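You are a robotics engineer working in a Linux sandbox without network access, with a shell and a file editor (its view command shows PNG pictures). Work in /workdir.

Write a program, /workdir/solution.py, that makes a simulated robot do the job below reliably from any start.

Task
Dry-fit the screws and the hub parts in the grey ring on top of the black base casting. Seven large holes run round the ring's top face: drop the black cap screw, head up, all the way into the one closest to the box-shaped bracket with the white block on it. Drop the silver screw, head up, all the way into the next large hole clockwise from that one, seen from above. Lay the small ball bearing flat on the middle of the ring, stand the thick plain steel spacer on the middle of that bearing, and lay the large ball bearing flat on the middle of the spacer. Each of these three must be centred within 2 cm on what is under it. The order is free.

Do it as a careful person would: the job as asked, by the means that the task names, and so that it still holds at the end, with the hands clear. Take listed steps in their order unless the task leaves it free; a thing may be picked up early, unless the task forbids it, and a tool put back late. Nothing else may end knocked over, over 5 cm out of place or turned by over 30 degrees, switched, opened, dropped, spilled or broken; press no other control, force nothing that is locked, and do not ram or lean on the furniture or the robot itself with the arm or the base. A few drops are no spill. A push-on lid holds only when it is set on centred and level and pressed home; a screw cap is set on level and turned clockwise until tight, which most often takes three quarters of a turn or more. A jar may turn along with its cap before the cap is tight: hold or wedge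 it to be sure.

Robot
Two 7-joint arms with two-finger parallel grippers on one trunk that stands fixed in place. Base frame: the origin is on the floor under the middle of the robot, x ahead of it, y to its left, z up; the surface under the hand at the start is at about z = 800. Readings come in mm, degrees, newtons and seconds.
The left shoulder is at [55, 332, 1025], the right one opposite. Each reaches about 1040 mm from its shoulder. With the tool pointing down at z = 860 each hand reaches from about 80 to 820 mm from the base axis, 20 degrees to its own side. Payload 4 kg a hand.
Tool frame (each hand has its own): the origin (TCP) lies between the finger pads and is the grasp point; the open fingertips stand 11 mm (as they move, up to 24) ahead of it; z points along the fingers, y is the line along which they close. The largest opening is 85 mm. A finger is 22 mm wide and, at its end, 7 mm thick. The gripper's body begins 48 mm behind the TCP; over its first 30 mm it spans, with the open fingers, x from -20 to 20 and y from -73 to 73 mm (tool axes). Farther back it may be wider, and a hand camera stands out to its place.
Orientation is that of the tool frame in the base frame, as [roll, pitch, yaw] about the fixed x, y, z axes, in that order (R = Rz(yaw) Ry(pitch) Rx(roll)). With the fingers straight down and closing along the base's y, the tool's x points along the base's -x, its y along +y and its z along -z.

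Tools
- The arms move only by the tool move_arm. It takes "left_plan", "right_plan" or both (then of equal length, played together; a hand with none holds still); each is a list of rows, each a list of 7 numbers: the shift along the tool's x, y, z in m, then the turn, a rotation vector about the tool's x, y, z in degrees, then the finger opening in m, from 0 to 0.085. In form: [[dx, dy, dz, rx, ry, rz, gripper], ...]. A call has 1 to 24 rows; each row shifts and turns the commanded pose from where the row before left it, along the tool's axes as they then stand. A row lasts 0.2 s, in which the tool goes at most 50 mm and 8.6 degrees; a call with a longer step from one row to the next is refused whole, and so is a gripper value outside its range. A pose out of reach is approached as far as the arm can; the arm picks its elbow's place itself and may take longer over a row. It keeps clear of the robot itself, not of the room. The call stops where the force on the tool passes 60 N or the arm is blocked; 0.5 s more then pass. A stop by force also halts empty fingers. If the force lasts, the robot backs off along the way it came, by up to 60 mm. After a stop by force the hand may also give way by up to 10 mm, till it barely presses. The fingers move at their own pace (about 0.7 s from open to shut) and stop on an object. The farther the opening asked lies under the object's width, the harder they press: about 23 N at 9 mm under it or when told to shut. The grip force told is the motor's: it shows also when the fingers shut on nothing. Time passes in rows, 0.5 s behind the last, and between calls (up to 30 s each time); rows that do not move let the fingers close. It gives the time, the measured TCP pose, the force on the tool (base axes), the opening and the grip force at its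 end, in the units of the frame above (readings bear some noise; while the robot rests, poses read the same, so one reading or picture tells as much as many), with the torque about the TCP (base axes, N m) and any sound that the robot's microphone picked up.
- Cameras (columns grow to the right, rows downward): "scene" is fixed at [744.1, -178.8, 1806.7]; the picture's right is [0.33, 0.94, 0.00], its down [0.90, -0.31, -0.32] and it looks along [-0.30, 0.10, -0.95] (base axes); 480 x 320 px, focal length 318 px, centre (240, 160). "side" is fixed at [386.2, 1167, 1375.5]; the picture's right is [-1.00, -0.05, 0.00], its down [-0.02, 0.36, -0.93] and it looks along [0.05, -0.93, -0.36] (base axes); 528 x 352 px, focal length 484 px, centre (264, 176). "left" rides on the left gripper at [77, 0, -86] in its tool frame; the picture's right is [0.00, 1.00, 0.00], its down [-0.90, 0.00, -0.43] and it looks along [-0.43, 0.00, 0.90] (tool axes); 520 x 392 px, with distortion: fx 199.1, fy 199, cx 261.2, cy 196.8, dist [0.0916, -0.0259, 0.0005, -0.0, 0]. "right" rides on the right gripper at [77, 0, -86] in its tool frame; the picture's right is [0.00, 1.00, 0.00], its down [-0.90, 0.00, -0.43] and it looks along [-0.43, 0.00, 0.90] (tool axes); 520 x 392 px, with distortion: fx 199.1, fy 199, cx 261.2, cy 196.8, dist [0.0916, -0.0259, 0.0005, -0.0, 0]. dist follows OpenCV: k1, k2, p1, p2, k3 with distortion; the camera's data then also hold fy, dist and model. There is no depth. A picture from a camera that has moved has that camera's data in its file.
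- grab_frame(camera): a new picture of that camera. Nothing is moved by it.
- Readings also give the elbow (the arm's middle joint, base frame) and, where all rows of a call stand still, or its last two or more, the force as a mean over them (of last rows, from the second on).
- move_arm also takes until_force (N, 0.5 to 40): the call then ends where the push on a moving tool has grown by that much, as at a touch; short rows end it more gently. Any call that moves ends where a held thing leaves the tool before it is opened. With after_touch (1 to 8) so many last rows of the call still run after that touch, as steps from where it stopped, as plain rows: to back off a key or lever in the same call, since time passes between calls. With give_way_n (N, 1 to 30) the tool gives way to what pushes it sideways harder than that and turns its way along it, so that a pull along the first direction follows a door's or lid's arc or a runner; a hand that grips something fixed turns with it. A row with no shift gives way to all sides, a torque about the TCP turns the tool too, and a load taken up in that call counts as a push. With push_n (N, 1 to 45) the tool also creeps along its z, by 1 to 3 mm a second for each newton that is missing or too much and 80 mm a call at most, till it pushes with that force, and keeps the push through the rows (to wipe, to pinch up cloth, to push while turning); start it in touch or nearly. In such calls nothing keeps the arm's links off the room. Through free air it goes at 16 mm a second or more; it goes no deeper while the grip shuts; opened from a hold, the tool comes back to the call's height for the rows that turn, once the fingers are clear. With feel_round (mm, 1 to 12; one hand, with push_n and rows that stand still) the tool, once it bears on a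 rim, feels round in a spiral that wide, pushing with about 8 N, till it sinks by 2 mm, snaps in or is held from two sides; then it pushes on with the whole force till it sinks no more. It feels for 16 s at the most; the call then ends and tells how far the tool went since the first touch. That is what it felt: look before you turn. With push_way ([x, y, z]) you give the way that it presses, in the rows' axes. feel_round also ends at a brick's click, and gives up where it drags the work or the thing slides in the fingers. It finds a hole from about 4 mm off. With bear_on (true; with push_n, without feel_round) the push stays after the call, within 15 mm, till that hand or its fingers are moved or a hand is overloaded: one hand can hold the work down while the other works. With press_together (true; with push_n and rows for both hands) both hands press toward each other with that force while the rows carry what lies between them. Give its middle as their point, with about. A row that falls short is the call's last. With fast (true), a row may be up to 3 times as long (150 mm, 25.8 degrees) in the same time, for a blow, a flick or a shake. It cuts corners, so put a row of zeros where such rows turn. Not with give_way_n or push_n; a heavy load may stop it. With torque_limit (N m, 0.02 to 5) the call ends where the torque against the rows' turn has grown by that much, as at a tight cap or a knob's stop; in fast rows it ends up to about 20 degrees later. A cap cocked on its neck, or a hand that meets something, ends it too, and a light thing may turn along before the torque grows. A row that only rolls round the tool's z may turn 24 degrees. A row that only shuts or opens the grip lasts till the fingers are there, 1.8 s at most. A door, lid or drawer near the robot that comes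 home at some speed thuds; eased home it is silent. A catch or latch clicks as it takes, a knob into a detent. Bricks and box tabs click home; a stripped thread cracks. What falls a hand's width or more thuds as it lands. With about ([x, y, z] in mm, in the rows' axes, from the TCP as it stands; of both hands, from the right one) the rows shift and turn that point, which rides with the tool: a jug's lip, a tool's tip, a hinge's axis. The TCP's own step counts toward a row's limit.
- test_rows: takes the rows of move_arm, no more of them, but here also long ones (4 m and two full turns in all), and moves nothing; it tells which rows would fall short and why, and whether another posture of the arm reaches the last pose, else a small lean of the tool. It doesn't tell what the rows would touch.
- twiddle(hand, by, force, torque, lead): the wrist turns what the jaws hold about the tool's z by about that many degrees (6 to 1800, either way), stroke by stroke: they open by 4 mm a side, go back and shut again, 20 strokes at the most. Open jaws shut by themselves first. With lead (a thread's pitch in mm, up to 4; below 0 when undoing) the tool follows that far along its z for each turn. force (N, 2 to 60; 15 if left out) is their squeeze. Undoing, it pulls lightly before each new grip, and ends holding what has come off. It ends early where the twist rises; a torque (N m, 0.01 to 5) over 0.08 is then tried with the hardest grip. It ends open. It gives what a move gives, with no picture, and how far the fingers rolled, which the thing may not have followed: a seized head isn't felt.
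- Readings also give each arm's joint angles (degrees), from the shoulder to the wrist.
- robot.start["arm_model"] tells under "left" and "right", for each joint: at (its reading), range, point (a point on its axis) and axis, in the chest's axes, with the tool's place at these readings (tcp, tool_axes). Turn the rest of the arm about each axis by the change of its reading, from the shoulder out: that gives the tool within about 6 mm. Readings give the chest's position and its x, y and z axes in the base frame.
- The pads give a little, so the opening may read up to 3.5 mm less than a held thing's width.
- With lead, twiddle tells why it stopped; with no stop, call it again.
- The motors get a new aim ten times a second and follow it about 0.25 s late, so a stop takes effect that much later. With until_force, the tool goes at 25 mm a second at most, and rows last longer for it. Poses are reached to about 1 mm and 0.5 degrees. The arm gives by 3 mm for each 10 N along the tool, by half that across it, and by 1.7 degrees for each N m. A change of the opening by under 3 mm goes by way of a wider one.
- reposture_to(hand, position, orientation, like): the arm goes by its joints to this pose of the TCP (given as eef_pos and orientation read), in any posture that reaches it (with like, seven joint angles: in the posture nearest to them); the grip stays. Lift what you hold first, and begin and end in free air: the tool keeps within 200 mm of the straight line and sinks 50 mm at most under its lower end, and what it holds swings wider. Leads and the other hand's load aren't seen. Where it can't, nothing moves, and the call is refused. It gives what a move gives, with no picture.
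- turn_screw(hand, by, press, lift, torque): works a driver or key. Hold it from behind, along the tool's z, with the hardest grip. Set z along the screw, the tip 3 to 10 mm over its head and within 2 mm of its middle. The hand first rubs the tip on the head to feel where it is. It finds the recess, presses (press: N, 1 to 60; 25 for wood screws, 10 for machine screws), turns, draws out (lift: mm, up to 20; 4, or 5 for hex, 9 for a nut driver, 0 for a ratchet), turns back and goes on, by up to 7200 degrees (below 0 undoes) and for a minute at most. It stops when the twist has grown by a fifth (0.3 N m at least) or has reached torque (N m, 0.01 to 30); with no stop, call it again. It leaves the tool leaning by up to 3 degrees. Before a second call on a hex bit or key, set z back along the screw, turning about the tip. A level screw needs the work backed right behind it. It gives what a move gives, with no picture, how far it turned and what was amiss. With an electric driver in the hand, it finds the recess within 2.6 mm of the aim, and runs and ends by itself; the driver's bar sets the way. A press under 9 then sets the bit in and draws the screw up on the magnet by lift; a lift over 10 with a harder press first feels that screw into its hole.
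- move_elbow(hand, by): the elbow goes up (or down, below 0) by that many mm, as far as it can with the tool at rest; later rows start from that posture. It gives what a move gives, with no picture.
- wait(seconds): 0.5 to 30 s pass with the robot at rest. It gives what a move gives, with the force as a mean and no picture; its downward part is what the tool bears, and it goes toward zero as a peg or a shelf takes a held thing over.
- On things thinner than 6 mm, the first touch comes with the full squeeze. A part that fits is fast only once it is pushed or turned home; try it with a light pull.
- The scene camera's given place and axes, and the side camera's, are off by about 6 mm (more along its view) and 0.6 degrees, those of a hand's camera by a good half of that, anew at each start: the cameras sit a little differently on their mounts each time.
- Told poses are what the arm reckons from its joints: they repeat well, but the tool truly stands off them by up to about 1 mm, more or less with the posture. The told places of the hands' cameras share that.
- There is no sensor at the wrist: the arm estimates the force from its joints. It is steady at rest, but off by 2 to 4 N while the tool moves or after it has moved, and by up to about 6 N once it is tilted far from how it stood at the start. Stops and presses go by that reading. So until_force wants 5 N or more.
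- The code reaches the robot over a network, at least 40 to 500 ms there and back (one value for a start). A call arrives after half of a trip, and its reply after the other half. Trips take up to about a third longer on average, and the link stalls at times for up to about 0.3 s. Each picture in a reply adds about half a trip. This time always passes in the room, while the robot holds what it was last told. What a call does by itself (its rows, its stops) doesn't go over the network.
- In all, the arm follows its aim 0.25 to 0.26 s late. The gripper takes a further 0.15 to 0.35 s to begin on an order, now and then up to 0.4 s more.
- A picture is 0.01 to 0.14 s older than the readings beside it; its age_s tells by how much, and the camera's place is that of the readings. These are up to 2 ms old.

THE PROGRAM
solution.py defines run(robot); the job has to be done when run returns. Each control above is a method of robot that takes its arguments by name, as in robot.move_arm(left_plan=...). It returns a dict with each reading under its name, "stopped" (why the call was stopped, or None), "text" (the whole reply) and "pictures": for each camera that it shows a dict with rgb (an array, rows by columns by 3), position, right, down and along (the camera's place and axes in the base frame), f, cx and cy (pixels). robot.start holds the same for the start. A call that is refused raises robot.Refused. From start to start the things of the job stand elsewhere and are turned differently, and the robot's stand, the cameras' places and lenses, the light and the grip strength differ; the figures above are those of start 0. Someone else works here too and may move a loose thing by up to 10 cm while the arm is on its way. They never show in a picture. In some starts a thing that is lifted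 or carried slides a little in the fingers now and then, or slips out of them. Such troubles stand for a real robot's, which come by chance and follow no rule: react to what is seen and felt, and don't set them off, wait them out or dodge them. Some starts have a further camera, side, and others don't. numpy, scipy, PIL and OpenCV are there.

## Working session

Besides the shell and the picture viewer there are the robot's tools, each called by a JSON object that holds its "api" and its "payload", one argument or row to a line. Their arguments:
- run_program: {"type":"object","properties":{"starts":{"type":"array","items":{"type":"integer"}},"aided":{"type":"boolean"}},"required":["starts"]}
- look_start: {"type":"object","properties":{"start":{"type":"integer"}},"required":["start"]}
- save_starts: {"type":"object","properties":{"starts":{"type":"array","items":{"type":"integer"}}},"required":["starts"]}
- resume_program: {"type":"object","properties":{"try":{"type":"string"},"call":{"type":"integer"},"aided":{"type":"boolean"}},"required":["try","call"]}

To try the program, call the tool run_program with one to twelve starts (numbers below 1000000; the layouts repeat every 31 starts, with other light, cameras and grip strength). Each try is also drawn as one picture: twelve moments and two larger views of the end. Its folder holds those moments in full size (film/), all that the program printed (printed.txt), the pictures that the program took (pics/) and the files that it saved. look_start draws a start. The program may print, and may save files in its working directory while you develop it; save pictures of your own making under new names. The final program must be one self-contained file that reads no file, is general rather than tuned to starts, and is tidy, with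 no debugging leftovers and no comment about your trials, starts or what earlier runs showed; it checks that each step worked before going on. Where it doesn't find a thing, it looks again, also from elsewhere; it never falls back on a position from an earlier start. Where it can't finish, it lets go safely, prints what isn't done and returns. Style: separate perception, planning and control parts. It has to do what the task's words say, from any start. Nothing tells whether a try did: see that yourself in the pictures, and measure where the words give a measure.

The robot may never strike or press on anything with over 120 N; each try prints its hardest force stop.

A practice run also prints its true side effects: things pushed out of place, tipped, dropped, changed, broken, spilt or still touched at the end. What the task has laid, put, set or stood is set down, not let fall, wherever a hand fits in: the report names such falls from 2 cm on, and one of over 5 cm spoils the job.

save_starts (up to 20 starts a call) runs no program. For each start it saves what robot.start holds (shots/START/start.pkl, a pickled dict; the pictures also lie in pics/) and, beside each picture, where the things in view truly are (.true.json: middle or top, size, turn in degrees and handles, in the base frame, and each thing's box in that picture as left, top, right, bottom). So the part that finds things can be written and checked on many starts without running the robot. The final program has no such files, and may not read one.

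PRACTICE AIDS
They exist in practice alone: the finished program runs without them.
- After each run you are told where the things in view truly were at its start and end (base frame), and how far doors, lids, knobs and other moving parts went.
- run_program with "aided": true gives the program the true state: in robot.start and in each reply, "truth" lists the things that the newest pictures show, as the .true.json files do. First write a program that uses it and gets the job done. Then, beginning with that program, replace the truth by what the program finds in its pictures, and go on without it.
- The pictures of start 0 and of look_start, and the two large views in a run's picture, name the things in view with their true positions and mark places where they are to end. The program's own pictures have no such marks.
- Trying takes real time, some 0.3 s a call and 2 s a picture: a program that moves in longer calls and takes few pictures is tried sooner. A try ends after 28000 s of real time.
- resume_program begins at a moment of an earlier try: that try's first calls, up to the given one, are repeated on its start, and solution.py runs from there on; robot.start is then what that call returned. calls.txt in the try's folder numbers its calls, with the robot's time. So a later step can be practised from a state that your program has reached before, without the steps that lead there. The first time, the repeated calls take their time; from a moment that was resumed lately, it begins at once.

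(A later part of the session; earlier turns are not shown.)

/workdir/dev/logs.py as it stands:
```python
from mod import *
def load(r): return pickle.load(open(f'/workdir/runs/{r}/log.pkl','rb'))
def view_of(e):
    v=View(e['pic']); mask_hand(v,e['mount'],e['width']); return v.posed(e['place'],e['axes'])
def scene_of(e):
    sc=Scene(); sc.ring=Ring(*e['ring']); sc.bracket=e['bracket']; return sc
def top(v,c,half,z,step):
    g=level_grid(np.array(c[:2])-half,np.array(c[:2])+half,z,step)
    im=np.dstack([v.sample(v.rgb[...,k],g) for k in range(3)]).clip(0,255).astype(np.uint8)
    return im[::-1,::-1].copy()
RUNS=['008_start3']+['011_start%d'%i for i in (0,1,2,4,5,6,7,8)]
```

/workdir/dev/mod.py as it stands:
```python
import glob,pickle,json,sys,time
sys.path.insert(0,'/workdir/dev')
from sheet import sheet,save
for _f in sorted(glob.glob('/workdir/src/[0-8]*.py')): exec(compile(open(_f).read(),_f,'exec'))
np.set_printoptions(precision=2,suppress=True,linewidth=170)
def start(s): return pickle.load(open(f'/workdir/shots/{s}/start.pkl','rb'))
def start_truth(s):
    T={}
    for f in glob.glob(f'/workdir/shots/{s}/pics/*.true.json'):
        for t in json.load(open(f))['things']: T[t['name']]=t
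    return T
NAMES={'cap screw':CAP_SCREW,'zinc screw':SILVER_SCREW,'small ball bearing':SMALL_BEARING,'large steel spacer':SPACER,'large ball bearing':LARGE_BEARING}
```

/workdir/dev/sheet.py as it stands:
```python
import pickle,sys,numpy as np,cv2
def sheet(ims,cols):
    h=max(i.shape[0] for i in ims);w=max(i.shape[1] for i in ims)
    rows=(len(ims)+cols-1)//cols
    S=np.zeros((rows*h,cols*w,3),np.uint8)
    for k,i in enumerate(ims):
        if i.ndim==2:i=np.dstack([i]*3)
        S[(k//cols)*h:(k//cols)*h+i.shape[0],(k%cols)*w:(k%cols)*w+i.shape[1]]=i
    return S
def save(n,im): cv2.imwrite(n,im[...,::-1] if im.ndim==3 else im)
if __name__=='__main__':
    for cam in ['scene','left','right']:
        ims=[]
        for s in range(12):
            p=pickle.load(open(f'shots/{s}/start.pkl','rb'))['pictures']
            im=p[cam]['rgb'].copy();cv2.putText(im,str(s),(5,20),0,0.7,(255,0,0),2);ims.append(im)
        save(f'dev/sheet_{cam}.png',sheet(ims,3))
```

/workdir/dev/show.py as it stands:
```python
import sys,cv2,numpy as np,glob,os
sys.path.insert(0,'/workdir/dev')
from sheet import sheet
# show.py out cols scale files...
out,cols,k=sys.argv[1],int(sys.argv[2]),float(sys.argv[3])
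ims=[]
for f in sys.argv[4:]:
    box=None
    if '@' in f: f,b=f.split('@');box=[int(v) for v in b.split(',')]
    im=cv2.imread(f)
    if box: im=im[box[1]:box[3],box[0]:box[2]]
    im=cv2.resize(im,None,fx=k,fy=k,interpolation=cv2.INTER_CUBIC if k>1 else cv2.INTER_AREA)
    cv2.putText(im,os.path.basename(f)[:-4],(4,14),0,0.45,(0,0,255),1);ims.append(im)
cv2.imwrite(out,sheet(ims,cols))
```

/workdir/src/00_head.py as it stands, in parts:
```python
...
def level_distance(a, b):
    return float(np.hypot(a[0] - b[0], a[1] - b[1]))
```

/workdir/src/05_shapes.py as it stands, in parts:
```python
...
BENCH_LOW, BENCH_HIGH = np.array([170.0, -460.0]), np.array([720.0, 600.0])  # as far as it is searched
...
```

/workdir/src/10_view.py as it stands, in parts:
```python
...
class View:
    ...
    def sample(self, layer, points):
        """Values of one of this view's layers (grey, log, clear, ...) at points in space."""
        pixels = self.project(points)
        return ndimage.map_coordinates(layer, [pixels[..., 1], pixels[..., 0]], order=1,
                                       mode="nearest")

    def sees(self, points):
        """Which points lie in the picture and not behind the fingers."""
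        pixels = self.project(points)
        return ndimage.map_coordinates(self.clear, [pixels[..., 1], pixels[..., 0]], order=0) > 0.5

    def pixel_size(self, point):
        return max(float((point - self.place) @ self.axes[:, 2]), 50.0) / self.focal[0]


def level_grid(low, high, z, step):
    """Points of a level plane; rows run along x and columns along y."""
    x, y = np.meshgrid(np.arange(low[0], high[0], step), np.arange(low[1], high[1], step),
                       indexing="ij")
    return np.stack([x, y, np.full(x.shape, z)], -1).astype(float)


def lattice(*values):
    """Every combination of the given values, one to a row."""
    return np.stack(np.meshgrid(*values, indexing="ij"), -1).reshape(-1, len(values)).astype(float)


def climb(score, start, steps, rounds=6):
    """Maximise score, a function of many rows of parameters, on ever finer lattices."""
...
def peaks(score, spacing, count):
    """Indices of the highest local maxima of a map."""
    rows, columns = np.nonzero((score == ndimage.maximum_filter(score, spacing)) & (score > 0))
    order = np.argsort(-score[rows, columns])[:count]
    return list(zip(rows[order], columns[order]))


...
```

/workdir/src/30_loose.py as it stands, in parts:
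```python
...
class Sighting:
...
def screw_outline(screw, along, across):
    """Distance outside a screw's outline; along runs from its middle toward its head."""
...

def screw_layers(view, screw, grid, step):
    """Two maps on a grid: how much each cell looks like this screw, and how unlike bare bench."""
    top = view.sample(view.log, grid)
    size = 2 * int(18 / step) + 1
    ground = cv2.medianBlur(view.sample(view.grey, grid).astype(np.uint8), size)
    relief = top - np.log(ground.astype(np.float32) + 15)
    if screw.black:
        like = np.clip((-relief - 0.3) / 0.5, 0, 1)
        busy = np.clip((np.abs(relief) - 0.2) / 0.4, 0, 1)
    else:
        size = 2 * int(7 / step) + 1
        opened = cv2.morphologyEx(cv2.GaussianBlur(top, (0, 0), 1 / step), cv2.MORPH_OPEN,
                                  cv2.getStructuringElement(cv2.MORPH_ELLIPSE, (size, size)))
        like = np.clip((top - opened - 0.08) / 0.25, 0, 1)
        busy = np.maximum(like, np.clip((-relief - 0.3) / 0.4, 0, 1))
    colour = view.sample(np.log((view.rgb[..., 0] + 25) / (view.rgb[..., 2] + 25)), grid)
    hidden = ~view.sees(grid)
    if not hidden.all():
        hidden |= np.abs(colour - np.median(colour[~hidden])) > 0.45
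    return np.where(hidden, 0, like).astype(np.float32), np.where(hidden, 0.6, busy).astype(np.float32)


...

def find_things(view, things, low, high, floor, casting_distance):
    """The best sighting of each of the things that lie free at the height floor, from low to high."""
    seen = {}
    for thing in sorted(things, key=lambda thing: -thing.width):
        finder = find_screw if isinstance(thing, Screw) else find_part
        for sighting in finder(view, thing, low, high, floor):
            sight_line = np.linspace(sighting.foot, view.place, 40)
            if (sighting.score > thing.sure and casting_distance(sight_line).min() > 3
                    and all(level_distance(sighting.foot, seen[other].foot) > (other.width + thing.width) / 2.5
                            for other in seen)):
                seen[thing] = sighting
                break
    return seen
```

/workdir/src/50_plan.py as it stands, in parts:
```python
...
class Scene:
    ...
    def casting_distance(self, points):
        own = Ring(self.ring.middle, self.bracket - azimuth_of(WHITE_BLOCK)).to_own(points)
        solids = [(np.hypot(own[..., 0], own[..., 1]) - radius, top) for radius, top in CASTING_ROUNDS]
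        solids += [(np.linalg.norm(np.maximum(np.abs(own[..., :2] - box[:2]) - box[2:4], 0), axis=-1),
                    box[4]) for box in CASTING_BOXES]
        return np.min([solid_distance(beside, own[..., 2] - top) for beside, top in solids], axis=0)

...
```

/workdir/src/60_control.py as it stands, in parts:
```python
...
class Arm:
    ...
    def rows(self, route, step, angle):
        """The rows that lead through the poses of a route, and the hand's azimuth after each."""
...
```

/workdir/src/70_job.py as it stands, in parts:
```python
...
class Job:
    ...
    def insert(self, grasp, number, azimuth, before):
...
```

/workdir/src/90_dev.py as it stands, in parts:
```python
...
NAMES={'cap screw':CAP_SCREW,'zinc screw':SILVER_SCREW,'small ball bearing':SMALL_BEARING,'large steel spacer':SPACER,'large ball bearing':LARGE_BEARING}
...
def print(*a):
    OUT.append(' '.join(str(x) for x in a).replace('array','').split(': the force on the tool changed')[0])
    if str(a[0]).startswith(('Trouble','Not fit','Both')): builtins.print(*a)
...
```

View /tmp/s.png

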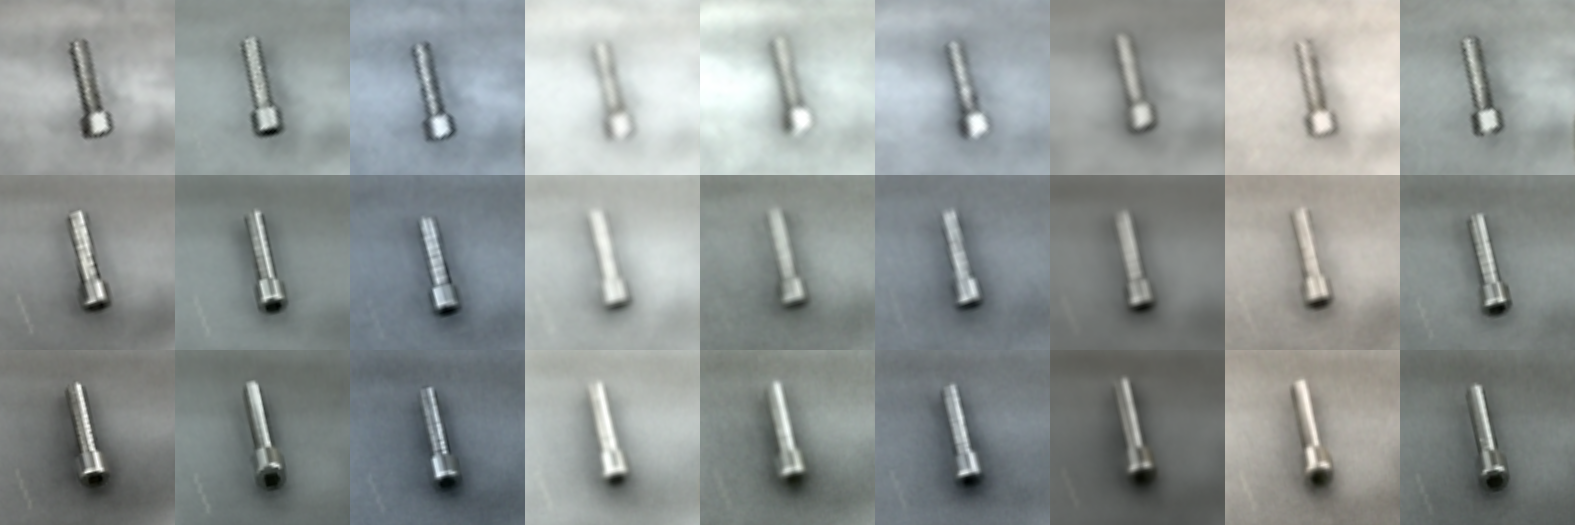

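View /tmp/s2.png

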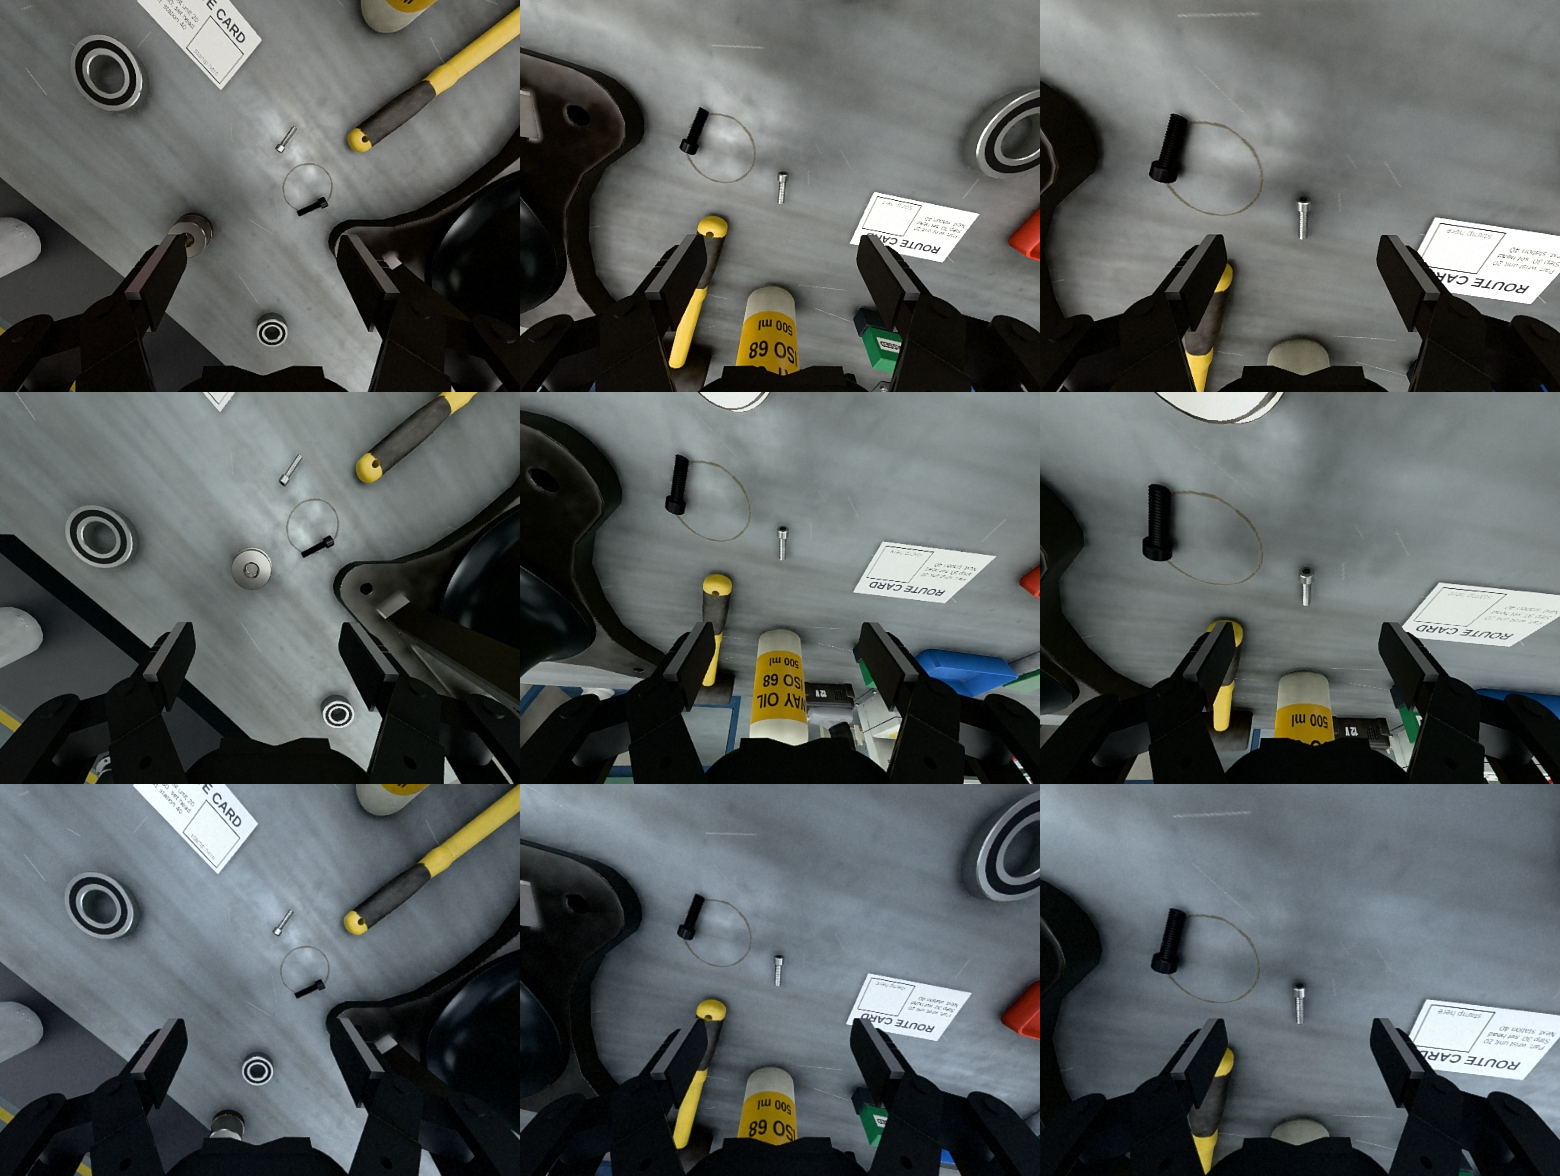

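```bash
cd /workdir && cat > /tmp/a.py <<'E'
import sys; sys.path.insert(0,'/workdir/dev')
from logs import *
ims=[]
for k in (2,3,4):
  row=[]
  for r in RUNS:
    e=load(r)[k]; v=view_of(e)
    c=np.array(e['truth']['zinc screw']['centre'][:2]); step=0.75
    g=level_grid(c-65,c+65,805,step)
    t=v.sample(v.log,g)
    t=cv2.GaussianBlur(t,(0,0),0.7/step)
    k5=cv2.getStructuringElement(cv2.MORPH_ELLIPSE,(5,5))
    rough=cv2.morphologyEx(t,cv2.MORPH_GRADIENT,k5)
    rough=cv2.erode(cv2.dilate(rough,k5),cv2.getStructuringElement(cv2.MORPH_ELLIPSE,(9,9)))
    print(r,k,np.median(rough).round(3),rough[80:95,80:92].mean().round(3))
    ims.append((np.clip(rough/0.3,0,1)*255).astype(np.uint8)[::-1,::-1])
save('/tmp/s.png',sheet(ims,9))
E
python /tmp/a.py
```

```text
008_start3 2 0.028 0.36
011_start0 2 0.02 0.276
011_start1 2 0.026 0.246
011_start2 2 0.017 0.114
011_start4 2 0.023 0.153
011_start5 2 0.023 0.249
011_start6 2 0.02 0.193
011_start7 2 0.022 0.224
011_start8 2 0.024 0.261
008_start3 3 0.023 0.396
011_start0 3 0.019 0.32
011_start1 3 0.024 0.369
011_start2 3 0.017 0.162
011_start4 3 0.023 0.228
011_start5 3 0.022 0.277
011_start6 3 0.017 0.228
011_start7 3 0.023 0.178
011_start8 3 0.023 0.337
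008_start3 4 0.025 0.443
011_start0 4 0.02 0.393
011_start1 4 0.027 0.383
011_start2 4 0.019 0.224
011_start4 4 0.026 0.356
011_start5 4 0.024 0.402
011_start6 4 0.02 0.299
011_start7 4 0.025 0.269
011_start8 4 0.026 0.351
```

View /tmp/s.png

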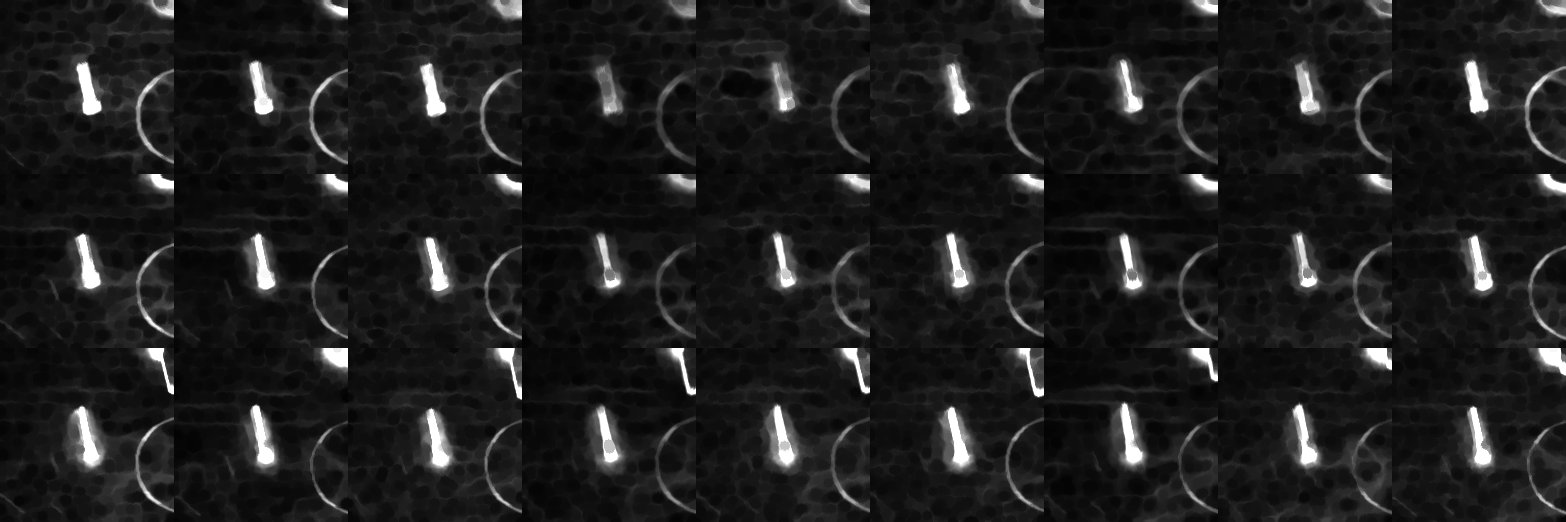

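```bash
cd /workdir && python - <<'E'
import re
s=open('src/30_loose.py').read()
a=s.index('def screw_layers'); b=s.index('def find_things')
new='''def disc(width):
    return cv2.getStructuringElement(cv2.MORPH_ELLIPSE, (width, width))


def screw_layers(view, screw, grid):
    """Two maps on a 1 mm grid: how much each cell looks like this screw, and how unlike the bench.

    The black screw is dark all over. The silver one is as light as the bench, but full of glints.
    """
    top = cv2.GaussianBlur(view.sample(view.log, grid), (0, 0), 0.7)
    ground = cv2.medianBlur(view.sample(view.grey, grid).astype(np.uint8), 37)
    relief = top - np.log(ground.astype(np.float32) + 15)
    if screw.black:
        like = np.clip((-relief - 0.3) / 0.5, 0, 1)
        busy = np.clip((np.abs(relief) - 0.2) / 0.4, 0, 1)
    else:
        rough = cv2.erode(cv2.dilate(cv2.morphologyEx(top, cv2.MORPH_GRADIENT, disc(3)), disc(5)), disc(7))
        busy = np.clip(np.log(rough / 0.02 + 0.1) / 2, 0, 1.2)
        like = np.where(cv2.erode(cv2.dilate(relief, disc(7)), disc(13)) < -0.6, 0, busy)
    colour = view.sample(np.log((view.rgb[..., 0] + 25) / (view.rgb[..., 2] + 25)), grid)
    hidden = ~view.sees(grid)
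    if not hidden.all():
        hidden |= np.abs(colour - np.median(colour[~hidden])) > 0.45
    return np.where(hidden, 0, like).astype(np.float32), np.where(hidden, 0.8, busy).astype(np.float32)


def find_screw(view, screw, low, high, floor):
    """Sightings, best first, of a screw lying at the height floor, from low to high."""
    grid = level_grid(low - 35, high + 35, floor + (screw.width + screw.shank) / 4, 1.0)
    like, busy = screw_layers(view, screw, grid)
    coarse_like, coarse_busy = (cv2.blur(layer, (3, 3))[::2, ::2] for layer in (like, busy))
    span = np.arange(-36, 37, 2)

    def mean_over(layer, zone):
        return cv2.filter2D(layer, -1, np.float32(zone / zone.sum()))

    best, best_azimuth = np.zeros_like(coarse_like), np.zeros_like(coarse_like)
    for azimuth in range(0, 360, 12):
        own = (span[:, None] + 1j * span) * np.exp(-1j * np.radians(azimuth))
        outside = screw_outline(screw, own.real, own.imag)
        body, margin = outside < 0, (outside > 4) & (outside < 11)
        inside = [mean_over(coarse_like, body & (way * own.real > 0)) for way in (1, -1)]
        around = [mean_over(coarse_busy, margin & (way * offset > start)) for way in (1, -1)
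                  for offset, start in ((own.real, screw.length / 2), (own.imag, screw.shank / 2))]
        score = np.min(inside, axis=0) - (np.max(around, axis=0) + np.mean(around, axis=0)) / 2
        best_azimuth[score > best] = azimuth
        best = np.maximum(best, score)
    sightings = []
    for index in peaks(best, 19, 3):
        x, y, azimuth = align_screw(screw, like, grid[0, 0], grid[::2, ::2][index], best_azimuth[index])
        sightings.append(Sighting(np.array([x, y, floor]), float(best[index]), float(azimuth)))
    return sightings


def align_screw(screw, like, corner, middle, azimuth):
    """The middle (x, y) and azimuth at which a screw covers most of a map that begins at corner."""
    soft = cv2.GaussianBlur(like, (0, 0), 1.0)
    own = lattice(np.arange(-23.5, 24), np.arange(-8.25, 8.5, 0.5))
    body = own[screw_outline(screw, *own.T) < 0] @ [1, 1j]

    def cover(rows):
        points = rows[:, :1] + 1j * rows[:, 1:2] + body * np.exp(1j * np.radians(rows[:, 2:]))
        return ndimage.map_coordinates(soft, [points.real - corner[0], points.imag - corner[1]],
                                       order=1).mean(axis=1)

    fits = [climb(cover, [*middle[:2], way], [1.5, 1.5, 3], rounds=4) for way in (azimuth, azimuth + 180)]
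    MARGINS.append(abs(fits[0][1] - fits[1][1])) #DEV
    return max(fits, key=lambda fit: fit[1])[0]
MARGINS = [] #DEV


'''
open('src/30_loose.py','w').write(s[:a]+new+s[b:])
E
cat > dev/ev_screw.py <<'E'
import sys; sys.path.insert(0,'/workdir/dev')
from logs import *
runs=sys.argv[2:] or RUNS
name={'s':'zinc screw','c':'cap screw'}[sys.argv[1]]; S=NAMES[name]
false=[];t0=time.time();n=0
for r in runs:
    for i,e in enumerate(load(r)):
        if 'glance' not in e['who']: continue
        v=view_of(e); sc=scene_of(e); MARGINS.clear()
        f=find_screw(v,S,BENCH_LOW,BENCH_HIGH,800.);n+=1
        T=e['truth'].get(name); c=np.array(T['centre']) if T and T['centre'][2]<830 else None
        hit=None
        for s,m in zip(f,MARGINS):
            if c is not None and level_distance(s.foot,c)<15: hit=(s,m); continue
            if sc.casting_distance(np.linspace(s.foot,v.place,40)).min()>3: false.append((s.score,r,i,s.foot[:2],top(v,s.foot,40,805,.6),v.pixel_size(s.foot)))
        if c is not None and v.sees(c+np.array([[22,0,0],[-22,0,0],[0,0,0]])).all():
            print(r,i,'px %.2f'%v.pixel_size(c),hit and ('%.2f'%hit[0].score,(hit[0].foot-c)[:2],round(hit[0].azimuth%360),'%.3f'%hit[1]))
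false.sort(key=lambda x:-x[0])
print('per picture',(time.time()-t0)/n,n)
for f in false[:12]: print('false %.2f'%f[0],*f[1:4],'px %.2f'%f[5])
save('/tmp/s.png',sheet([f[4] for f in false[:12]],6))
E
python dev/ev_screw.py s
```

```text
008_start3 2 px 1.40 ('0.94', array([-1.19, -0.44]), 193, '0.043')
008_start3 3 px 1.16 ('0.98', array([-0.56, -0.06]), 193, '0.038')
008_start3 4 px 0.83 None
011_start0 2 px 1.34 ('0.99', array([-0.81,  0.62]), 192, '0.041')
011_start0 3 px 1.09 ('0.95', array([-1.12, -1.  ]), 191, '0.039')
011_start0 4 px 0.84 None
011_start1 2 px 1.42 ('0.94', array([-2.25,  2.44]), 193, '0.040')
011_start1 3 px 1.19 ('0.95', array([-2.75, -0.62]), 194, '0.039')
011_start1 4 px 0.87 ('0.88', array([-4.06, -1.38]), 192, '0.027')
011_start2 2 px 1.45 ('0.71', array([-1.81,  0.69]), 192, '0.028')
011_start2 3 px 1.21 ('0.88', array([-1.69,  1.38]), 195, '0.040')
011_start2 4 px 0.88 ('0.88', array([-1.69,  1.56]), 194, '0.031')
011_start4 2 px 1.47 ('0.73', array([0.38, 0.69]), 194, '0.032')
011_start4 3 px 1.18 ('0.90', array([-0.44, -0.06]), 192, '0.039')
011_start4 4 px 0.86 ('0.83', array([-1.69,  0.44]), 192, '0.032')
011_start5 2 px 1.48 ('0.91', array([-1.31, -0.44]), 194, '0.030')
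011_start5 3 px 1.21 ('0.90', array([-0.81,  0.44]), 193, '0.038')
011_start5 4 px 0.88 ('0.85', array([-2.56, -0.25]), 193, '0.023')
011_start6 2 px 1.36 ('0.91', array([-0.19,  1.75]), 195, '0.036')
011_start6 3 px 1.14 ('0.94', array([-2.25,  1.  ]), 192, '0.043')
011_start6 4 px 0.85 None
011_start7 2 px 1.43 ('0.91', array([-1.12, -0.62]), 192, '0.041')
011_start7 3 px 1.20 ('0.89', array([-0.62,  1.  ]), 194, '0.044')
011_start7 4 px 0.88 None
011_start8 2 px 1.37 ('0.98', array([0.12, 2.81]), 192, '0.041')
011_start8 3 px 1.13 ('0.95', array([-2.44, -0.12]), 194, '0.042')
011_start8 4 px 0.84 None
per picture 2.2267219755384655 153
false 0.95 011_start1 20 [561.56 295.38] px 1.34
false 0.92 011_start1 17 [559.38 294.81] px 1.33
false 0.89 011_start0 9 [612.44 344.62] px 1.25
false 0.88 011_start8 13 [562.62 344.44] px 1.22
false 0.87 011_start7 27 [560.5  340.69] px 0.96
false 0.87 011_start1 9 [560.25 294.62] px 1.23
false 0.86 008_start3 9 [560.25 294.44] px 1.22
false 0.86 011_start8 31 [559.56 397.38] px 1.36
false 0.86 011_start5 9 [560.31 241.56] px 1.26
false 0.86 011_start7 9 [563.38 342.5 ] px 1.28
false 0.85 011_start8 35 [559.62 345.5 ] px 1.22
false 0.85 011_start0 22 [609.81 343.69] px 1.38
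```

View /tmp/s.png

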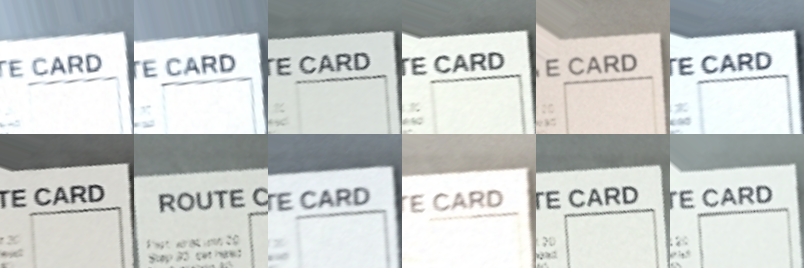

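```bash
cd /workdir && python - <<'E'
s=open('src/30_loose.py').read()
s=s.replace('''        rough = cv2.erode(cv2.dilate(cv2.morphologyEx(top, cv2.MORPH_GRADIENT, disc(3)), disc(5)), disc(7))
        busy = np.clip(np.log(rough / 0.02 + 0.1) / 2, 0, 1.2)
        like = np.where(cv2.erode(cv2.dilate(relief, disc(7)), disc(13)) < -0.6, 0, busy)
''','''        rough = cv2.dilate(cv2.morphologyEx(top, cv2.MORPH_GRADIENT, disc(3)), disc(5))
        busy = np.clip(np.log(rough / 0.02 + 0.1) / 2, 0, 2)
        dark = cv2.dilate(relief, disc(3)) < -0.8
        like = np.where(dark, 0, np.minimum(cv2.erode(busy, disc(7)), 1.2))
''')
s=s.replace("(outside > 4) & (outside < 11)","(outside > 5) & (outside < 13)")
s=s.replace('''    colour = view.sample(np.log((view.rgb[..., 0] + 25) / (view.rgb[..., 2] + 25)), grid)
    hidden = ~view.sees(grid)
    if not hidden.all():
        hidden |= np.abs(colour - np.median(colour[~hidden])) > 0.45
''','''    hue = np.log((view.rgb[..., 0] + 25) / (view.rgb[..., 2] + 25))
    hidden = ~view.sees(grid) | (np.abs(view.sample(hue, grid) - np.median(hue[view.clear > 0])) > 0.45)
''')
open('src/30_loose.py','w').write(s)
E
python dev/ev_screw.py s
```

```text
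008_start3 2 px 1.40 ('0.78', array([-1.19, -0.44]), 193, '0.043')
008_start3 3 px 1.16 ('0.82', array([-0.19, -0.06]), 193, '0.040')
008_start3 4 px 0.83 ('0.61', array([1.81, 0.81]), 193, '0.022')
011_start0 2 px 1.34 ('0.88', array([-0.62,  0.81]), 192, '0.042')
011_start0 3 px 1.09 ('0.80', array([ 1.25, -0.44]), 191, '0.049')
011_start0 4 px 0.84 ('0.71', array([-0.38, -0.25]), 193, '0.040')
011_start1 2 px 1.42 ('0.77', array([-2.25,  2.44]), 193, '0.040')
011_start1 3 px 1.19 ('0.78', array([-2.19, -0.44]), 194, '0.040')
011_start1 4 px 0.87 ('0.65', array([-3.88, -1.19]), 192, '0.027')
011_start2 2 px 1.45 ('0.61', array([-1.88,  0.62]), 192, '0.028')
011_start2 3 px 1.21 ('0.79', array([-1.69,  1.38]), 195, '0.040')
011_start2 4 px 0.88 ('0.74', array([-1.5 ,  1.56]), 194, '0.031')
011_start4 2 px 1.47 ('0.60', array([0.38, 0.69]), 194, '0.032')
011_start4 3 px 1.18 ('0.75', array([-0.56, -0.06]), 192, '0.039')
011_start4 4 px 0.86 ('0.69', array([1.25, 1.19]), 192, '0.033')
011_start5 2 px 1.48 ('0.79', array([-1.31, -0.44]), 194, '0.030')
011_start5 3 px 1.21 ('0.77', array([-0.81,  0.44]), 193, '0.038')
011_start5 4 px 0.88 ('0.65', array([-2.38, -0.25]), 193, '0.021')
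011_start6 2 px 1.36 ('0.81', array([-0.19,  1.75]), 195, '0.036')
011_start6 3 px 1.14 ('0.82', array([-2.25,  1.  ]), 192, '0.043')
011_start6 4 px 0.85 ('0.70', array([2.56, 1.56]), 192, '0.035')
011_start7 2 px 1.43 ('0.80', array([-1.12, -0.62]), 192, '0.041')
011_start7 3 px 1.20 ('0.76', array([-0.44,  1.  ]), 194, '0.044')
011_start7 4 px 0.88 ('0.68', array([2.62, 1.38]), 193, '0.042')
011_start8 2 px 1.37 ('0.85', array([0.12, 2.81]), 192, '0.041')
011_start8 3 px 1.13 ('0.76', array([-0.19,  0.44]), 194, '0.048')
011_start8 4 px 0.84 ('0.65', array([1.5, 1. ]), 192, '0.050')
per picture 1.8954304573582668 153
false 0.62 011_start7 4 [505.   340.12] px 0.91
false 0.60 011_start2 30 [179.75 234.44] px 1.39
false 0.59 011_start2 26 [179.88 169.  ] px 1.38
false 0.59 011_start1 20 [561.62 295.38] px 1.34
false 0.58 011_start0 4 [555.56 319.5 ] px 0.85
false 0.58 011_start2 30 [179.75 214.62] px 1.39
false 0.57 011_start2 30 [179.56 153.38] px 1.37
false 0.57 011_start2 29 [193.69 -61.62] px 1.80
false 0.57 011_start0 3 [555.94 337.38] px 1.13
false 0.57 011_start8 32 [503.94 344.56] px 0.98
false 0.56 011_start0 30 [553.   326.94] px 0.97
false 0.56 011_start6 23 [556.44 275.5 ] px 0.96
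```

View /tmp/s.png

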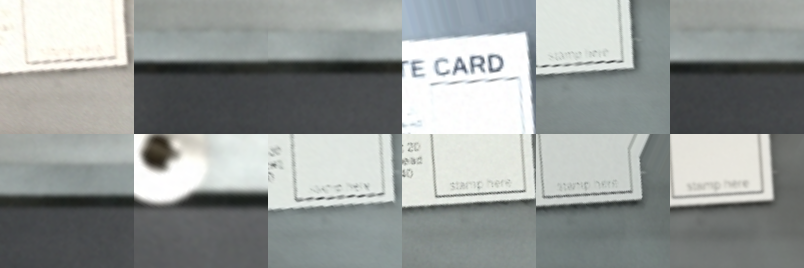

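```bash
cd /workdir && python - <<'E'
s=open('src/30_loose.py').read()
a=s.index('def screw_layers'); b=s.index('def find_things')
new='''class ScrewMap:
    """A level patch from above: how much each cell looks like a screw, and how unlike bare bench.

    The black screw is dark all over. The silver one is as light as the bench, but full of glints.
    """

    def __init__(self, view, screw, grid):
        self.screw, self.grid = screw, grid
        self.top = cv2.GaussianBlur(view.sample(view.log, grid), (0, 0), 0.7)
        ground = cv2.medianBlur(view.sample(view.grey, grid).astype(np.uint8), 37)
        relief = self.top - np.log(ground.astype(np.float32) + 15)
        if screw.black:
            like = np.clip((-relief - 0.3) / 0.5, 0, 1)
            busy = np.clip((np.abs(relief) - 0.2) / 0.4, 0, 1)
        else:
            rough = cv2.dilate(cv2.morphologyEx(self.top, cv2.MORPH_GRADIENT, disc(3)), disc(5))
            busy = np.clip(np.log(rough / 0.02 + 0.1) / 2, 0, 2)
            dark = cv2.dilate(relief, disc(3)) < -0.8
            like = np.where(dark, 0, np.minimum(cv2.erode(busy, disc(7)), 1.2))
        hue = np.log((view.rgb[..., 0] + 25) / (view.rgb[..., 2] + 25))
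        other = ~view.sees(grid) | (np.abs(view.sample(hue, grid) - np.median(hue[view.clear > 0])) > 0.45)
        self.like, self.busy = np.float32(np.where(other, 0, like)), np.float32(np.where(other, 0.8, busy))

    def guesses(self, count):
        """Rough middles and azimuths, as x, y, azimuth, of what is shaped most like the screw."""
        like, busy = (cv2.blur(layer, (3, 3))[::2, ::2] for layer in (self.like, self.busy))
        span = np.arange(-36, 37, 2)
        best, best_azimuth = np.zeros_like(like), np.zeros_like(like)
        for azimuth in range(0, 360, 12):
            own = (span[:, None] + 1j * span) * np.exp(-1j * np.radians(azimuth))
            outside = screw_outline(self.screw, own.real, own.imag)
            body, margin = np.float32(outside < 0), np.float32((outside > 5) & (outside < 13))
            score = cv2.filter2D(like, -1, body / body.sum()) - cv2.filter2D(busy, -1, margin / margin.sum())
            best_azimuth[score > best] = azimuth
            best = np.maximum(best, score)
        return [(*self.grid[::2, ::2][index][:2], best_azimuth[index]) for index in peaks(best, 15, count)]

    def read(self, layer, rows, own):
        """A layer's values at points of a screw, along + 1j * across, for rows of x, y, azimuth."""
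        points = rows[..., :1] + 1j * rows[..., 1:2] + own * np.exp(1j * np.radians(rows[..., 2:]))
        cells = [points.real - self.grid[0, 0, 0], points.imag - self.grid[0, 0, 1]]
        return ndimage.map_coordinates(layer, cells, order=1, mode="nearest")

    def fit(self, x, y, azimuth):
        """The best x, y and azimuth near a guess, and how well the screw stands out there."""
        own = lattice(np.arange(-35.5, 36), np.arange(-20.25, 20.5, 0.5)) @ [1, 1j]
        outside = screw_outline(self.screw, own.real, own.imag)
        body, margin = own[outside < 0], own[(outside > 6) & (outside < 12)]
        soft = cv2.GaussianBlur(self.like, (0, 0), 1.0)
        fits = [climb(lambda rows: self.read(soft, rows, body).mean(axis=1), [x, y, way], [1.5, 1.5, 3], 4)
                for way in (azimuth, azimuth + 180)]
        best, _ = max(fits, key=lambda fit: fit[1])
        like, busy = self.read(self.like, best, body), self.read(self.busy, best, margin)
        halves = min(like[body.real > 0].mean(), like[body.real < 0].mean())
        beyond = busy[np.abs(margin.imag) < self.screw.shank / 2].mean()
        uneven = np.ptp(np.percentile(self.read(self.top, best, margin), (25, 75)))
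        MARGINS.append((abs(fits[0][1] - fits[1][1]), halves, busy.mean(), beyond, uneven)) #DEV
        return best, float(halves - (busy.mean() + beyond) / 2 - uneven)
MARGINS = [] #DEV


def find_screw(view, screw, low, high, floor):
    """Sightings, best first, of a screw lying at the height floor, from low to high."""
    patch = ScrewMap(view, screw, level_grid(low - 35, high + 35, floor + (screw.width + screw.shank) / 4, 1.0))
    fits = sorted((patch.fit(*guess) for guess in patch.guesses(10)), key=lambda fit: -fit[1])
    return [Sighting(np.array([x, y, floor]), score, float(azimuth)) for (x, y, azimuth), score in fits]


'''
open('src/30_loose.py','w').write(s[:a]+new+s[b:])
E
cat > dev/ev_screw.py <<'E'
import sys; sys.path.insert(0,'/workdir/dev')
from logs import *
runs=sys.argv[2:] or RUNS
name={'s':'zinc screw','c':'cap screw'}[sys.argv[1]]; S=NAMES[name]
false=[];t0=time.time();n=0;true=[]
for r in runs:
    for i,e in enumerate(load(r)):
        if 'glance' not in e['who']: continue
        v=view_of(e); sc=scene_of(e); MARGINS.clear()
        f=find_screw(v,S,BENCH_LOW,BENCH_HIGH,800.);n+=1
        T=e['truth'].get(name); c=np.array(T['centre']) if T and T['centre'][2]<830 else None
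        hit=None
        M=sorted(MARGINS,key=lambda m:-(m[1]-(m[2]+m[3])/2-m[4]))
        for s,m in zip(f,M):
            if c is not None and level_distance(s.foot,c)<15: hit=hit or (s,m,MARGINS.index(m)); continue
            if sc.casting_distance(np.linspace(s.foot,v.place,40)).min()>3: false.append((s.score,r,i,s.foot[:2],top(v,s.foot,40,805,.6),v.pixel_size(s.foot),np.array(m)))
        if c is not None and v.sees(c+np.array([[22,0,0],[-22,0,0],[0,0,0]])).all():
            true.append((hit[0].score if hit else -1,r,i,'px %.2f'%v.pixel_size(c),hit and ((hit[0].foot-c)[:2],round(hit[0].azimuth%360),np.array(hit[1]),hit[2]),top(v,c,40,805,.6)))
false.sort(key=lambda x:-x[0]); true.sort(key=lambda x:x[0])
print('per picture',(time.time()-t0)/n,n,'true scores',np.array([t[0] for t in true]))
for t in true[:18]: print('true %.2f'%t[0],*t[1:5])
for f in false[:12]: print('false %.2f'%f[0],*f[1:4],'px %.2f'%f[5],f[6])
save('/tmp/s_%s.png'%sys.argv[1],sheet([f[4] for f in false[:12]]+[t[5] for t in true[:12]],12))
E
python dev/ev_screw.py s > /tmp/o1 & python dev/ev_screw.py c > /tmp/o2; wait; cat /tmp/o1 /tmp/o2 | sed 's/array//g'; python dev/show.py /tmp/s.png 1 1 /tmp/s_s.png /tmp/s_c.png
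```

```text
per picture 1.3930065211127787 153 true scores [0.4  0.43 0.46 0.47 0.47 0.5  0.51 0.55 0.55 0.56 0.58 0.6  0.61 0.67 0.67 0.67 0.67 0.69 0.71 0.71 0.71 0.72 0.74 0.74 0.75 0.85 0.85]
true 0.40 008_start3 4 px 0.83 (([1.75, 0.81]), 193, ([0.02, 1.12, 0.45, 0.59, 0.2 ]), 0)
true 0.43 011_start4 4 px 0.86 (([1.25, 1.19]), 192, ([0.03, 1.11, 0.42, 0.62, 0.16]), 0)
true 0.46 011_start8 4 px 0.84 (([1.38, 1.  ]), 192, ([0.05, 1.09, 0.39, 0.66, 0.11]), 0)
true 0.47 011_start4 2 px 1.47 (([0.25, 0.62]), 194, ([0.03, 0.88, 0.29, 0.39, 0.08]), 0)
true 0.47 011_start5 4 px 0.88 (([1.31, 0.69]), 194, ([0.03, 1.11, 0.45, 0.64, 0.09]), 1)
true 0.50 011_start7 4 px 0.88 (([2.56, 1.38]), 193, ([0.04, 1.08, 0.36, 0.59, 0.11]), 0)
true 0.51 011_start6 4 px 0.85 (([2.56, 1.56]), 192, ([0.04, 1.1 , 0.36, 0.61, 0.1 ]), 0)
true 0.55 011_start1 4 px 0.87 (([-3.94, -1.19]), 192, ([0.03, 1.08, 0.41, 0.52, 0.07]), 0)
true 0.55 011_start2 2 px 1.45 (([-1.94,  0.62]), 192, ([0.03, 0.78, 0.13, 0.19, 0.06]), 0)
true 0.56 011_start0 4 px 0.84 (([-0.38, -0.25]), 193, ([0.04, 1.06, 0.31, 0.48, 0.1 ]), 0)
true 0.58 011_start0 3 px 1.09 (([ 1.25, -0.44]), 191, ([0.05, 1.08, 0.29, 0.49, 0.11]), 0)
true 0.60 011_start2 4 px 0.88 (([-1.56,  1.56]), 194, ([0.03, 1.1 , 0.32, 0.47, 0.1 ]), 0)
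true 0.61 011_start4 3 px 1.18 (([-0.44, -0.06]), 192, ([0.04, 1.04, 0.27, 0.3 , 0.15]), 0)
true 0.67 011_start5 2 px 1.48 (([-1.38, -0.44]), 194, ([0.03, 1.06, 0.28, 0.35, 0.08]), 0)
true 0.67 011_start8 3 px 1.13 (([-0.25,  0.44]), 194, ([0.05, 1.11, 0.31, 0.37, 0.1 ]), 0)
true 0.67 011_start5 3 px 1.21 (([-0.81,  0.44]), 193, ([0.04, 1.06, 0.29, 0.33, 0.08]), 0)
true 0.67 011_start7 3 px 1.20 (([-0.44,  1.  ]), 194, ([0.04, 1.02, 0.24, 0.25, 0.11]), 0)
true 0.69 011_start6 2 px 1.36 (([-0.25,  1.75]), 195, ([0.04, 1.02, 0.21, 0.25, 0.1 ]), 0)
false 0.57 011_start6 10 [575.19 254.44] px 0.92 [0.04 1.08 0.39 0.41 0.11]
false 0.57 011_start1 20 [561.62 295.38] px 1.34 [0.01 1.19 0.57 0.64 0.01]
false 0.56 011_start6 4 [611.56 355.06] px 1.05 [0.   1.13 0.45 0.66 0.02]
false 0.54 011_start7 27 [560.56 340.62] px 0.96 [0.   1.18 0.56 0.68 0.02]
false 0.53 011_start8 14 [525.38 305.56] px 0.93 [0.06 1.09 0.45 0.46 0.1 ]
false 0.53 011_start4 25 [558.69 298.88] px 1.25 [0.   1.05 0.46 0.56 0.01]
false 0.53 011_start7 9 [563.25 342.44] px 1.28 [0.02 1.09 0.53 0.56 0.01]
false 0.53 011_start4 2 [560.31 299.56] px 1.30 [0.   1.01 0.42 0.53 0.01]
false 0.52 011_start4 25 [562.   242.62] px 1.24 [0.   1.1  0.57 0.55 0.02]
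false 0.51 011_start7 26 [560.94 340.62] px 1.31 [0.   1.13 0.58 0.59 0.03]
false 0.49 011_start1 35 [527.94 334.69] px 0.89 [0.02 1.05 0.49 0.56 0.03]
false 0.49 008_start3 10 [524.25 254.5 ] px 0.91 [0.07 1.05 0.47 0.44 0.1 ]
per picture 1.479773900088142 153 true scores [-0.27  0.46  0.58  0.62  0.64  0.64  0.67  0.74  0.74  0.75  0.76  0.76  0.76  0.77  0.78  0.78  0.78  0.78  0.79  0.79  0.79  0.79  0.79  0.79  0.8   0.8   0.8   0.8
  0.81  0.81  0.81  0.81  0.81  0.81  0.82  0.82  0.82  0.83  0.83  0.83  0.83  0.84  0.85  0.85  0.86]
true -0.27 011_start5 2 px 1.59 (([-2.31, -0.94]), 172, ([0.02, 0.05, 0.23, 0.  , 0.21]), 5)
true 0.46 011_start4 2 px 1.58 (([ 1.  , -0.94]), 350, ([0.03, 0.68, 0.19, 0.  , 0.12]), 1)
true 0.58 011_start6 10 px 0.85 (([-0.5 ,  0.56]), 346, ([0.07, 0.97, 0.02, 0.21, 0.27]), 0)
true 0.62 011_start5 10 px 0.88 (([-1.19, -0.75]), 346, ([0.07, 0.97, 0.02, 0.23, 0.22]), 0)
true 0.64 011_start1 10 px 0.87 (([-1.38,  0.56]), 346, ([0.07, 0.98, 0.02, 0.17, 0.25]), 0)
true 0.64 008_start3 10 px 0.83 (([-1.19,  0.  ]), 346, ([0.07, 0.98, 0.01, 0.15, 0.26]), 0)
true 0.67 011_start8 14 px 0.86 (([0.25, 0.56]), 346, ([0.07, 0.98, 0.01, 0.11, 0.25]), 0)
true 0.74 011_start2 12 px 0.88 (([-1.19,  1.62]), 346, ([0.07, 0.95, 0.  , 0.01, 0.21]), 0)
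true 0.74 011_start7 2 px 1.54 (([-1.56, -1.62]), 346, ([0.07, 0.88, 0.  , 0.  , 0.14]), 0)
true 0.75 011_start4 10 px 0.86 (([-0.25, -0.56]), 346, ([0.07, 0.96, 0.01, 0.13, 0.14]), 0)
true 0.76 011_start6 2 px 1.48 (([1., 0.]), 345, ([0.07, 0.9 , 0.  , 0.  , 0.15]), 0)
true 0.76 011_start2 2 px 1.56 (([-1.88, -0.94]), 345, ([0.06, 0.87, 0.  , 0.  , 0.11]), 0)
true 0.76 011_start7 10 px 0.90 (([-1.  , -0.19]), 346, ([0.07, 0.97, 0.  , 0.05, 0.19]), 0)
true 0.77 011_start5 4 px 0.75 (([0.62, 0.  ]), 342, ([0.04, 1.  , 0.  , 0.  , 0.22]), 0)
true 0.78 008_start3 4 px 0.71 (([0.44, 0.  ]), 342, ([0.04, 1.  , 0.  , 0.  , 0.22]), 0)
true 0.78 011_start2 11 px 1.21 (([-2.44,  1.81]), 346, ([0.07, 0.92, 0.  , 0.  , 0.15]), 0)
true 0.78 011_start2 3 px 1.08 (([0.44, 0.38]), 345, ([0.07, 0.95, 0.  , 0.  , 0.17]), 0)
true 0.78 011_start5 3 px 1.06 (([ 0.81, -0.19]), 346, ([0.07, 0.97, 0.  , 0.01, 0.18]), 0)
false 0.39 011_start8 2 [504.94  47.75] px 1.55 [0.   0.75 0.08 0.   0.32]
false 0.36 011_start8 24 [505.12  47.94] px 1.55 [0.   0.75 0.08 0.   0.34]
false 0.36 011_start8 37 [507.12  47.38] px 1.55 [0.   0.74 0.09 0.   0.34]
false 0.35 011_start8 19 [507.12  47.56] px 1.55 [0.   0.75 0.08 0.   0.36]
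false 0.33 011_start1 31 [258.56 -63.81] px 0.92 [0.   0.71 0.24 0.   0.26]
false 0.31 011_start1 27 [258.25 -60.06] px 0.92 [0.01 0.69 0.24 0.   0.26]
false 0.30 011_start0 16 [435.88 142.62] px 1.42 [0.02 0.58 0.12 0.   0.23]
false 0.28 008_start3 21 [676.44 187.69] px 1.32 [0.   0.48 0.06 0.   0.17]
false 0.27 011_start7 27 [679.38 240.12] px 0.95 [0.02 0.48 0.14 0.02 0.13]
false 0.23 011_start2 27 [261.56 -24.06] px 0.94 [0.   0.58 0.17 0.   0.26]
false 0.23 011_start0 22 [732.12 231.88] px 1.37 [0.   0.37 0.05 0.   0.12]
false 0.21 008_start3 3 [682.81 200.12] px 1.53 [0.   0.42 0.04 0.03 0.17]
```

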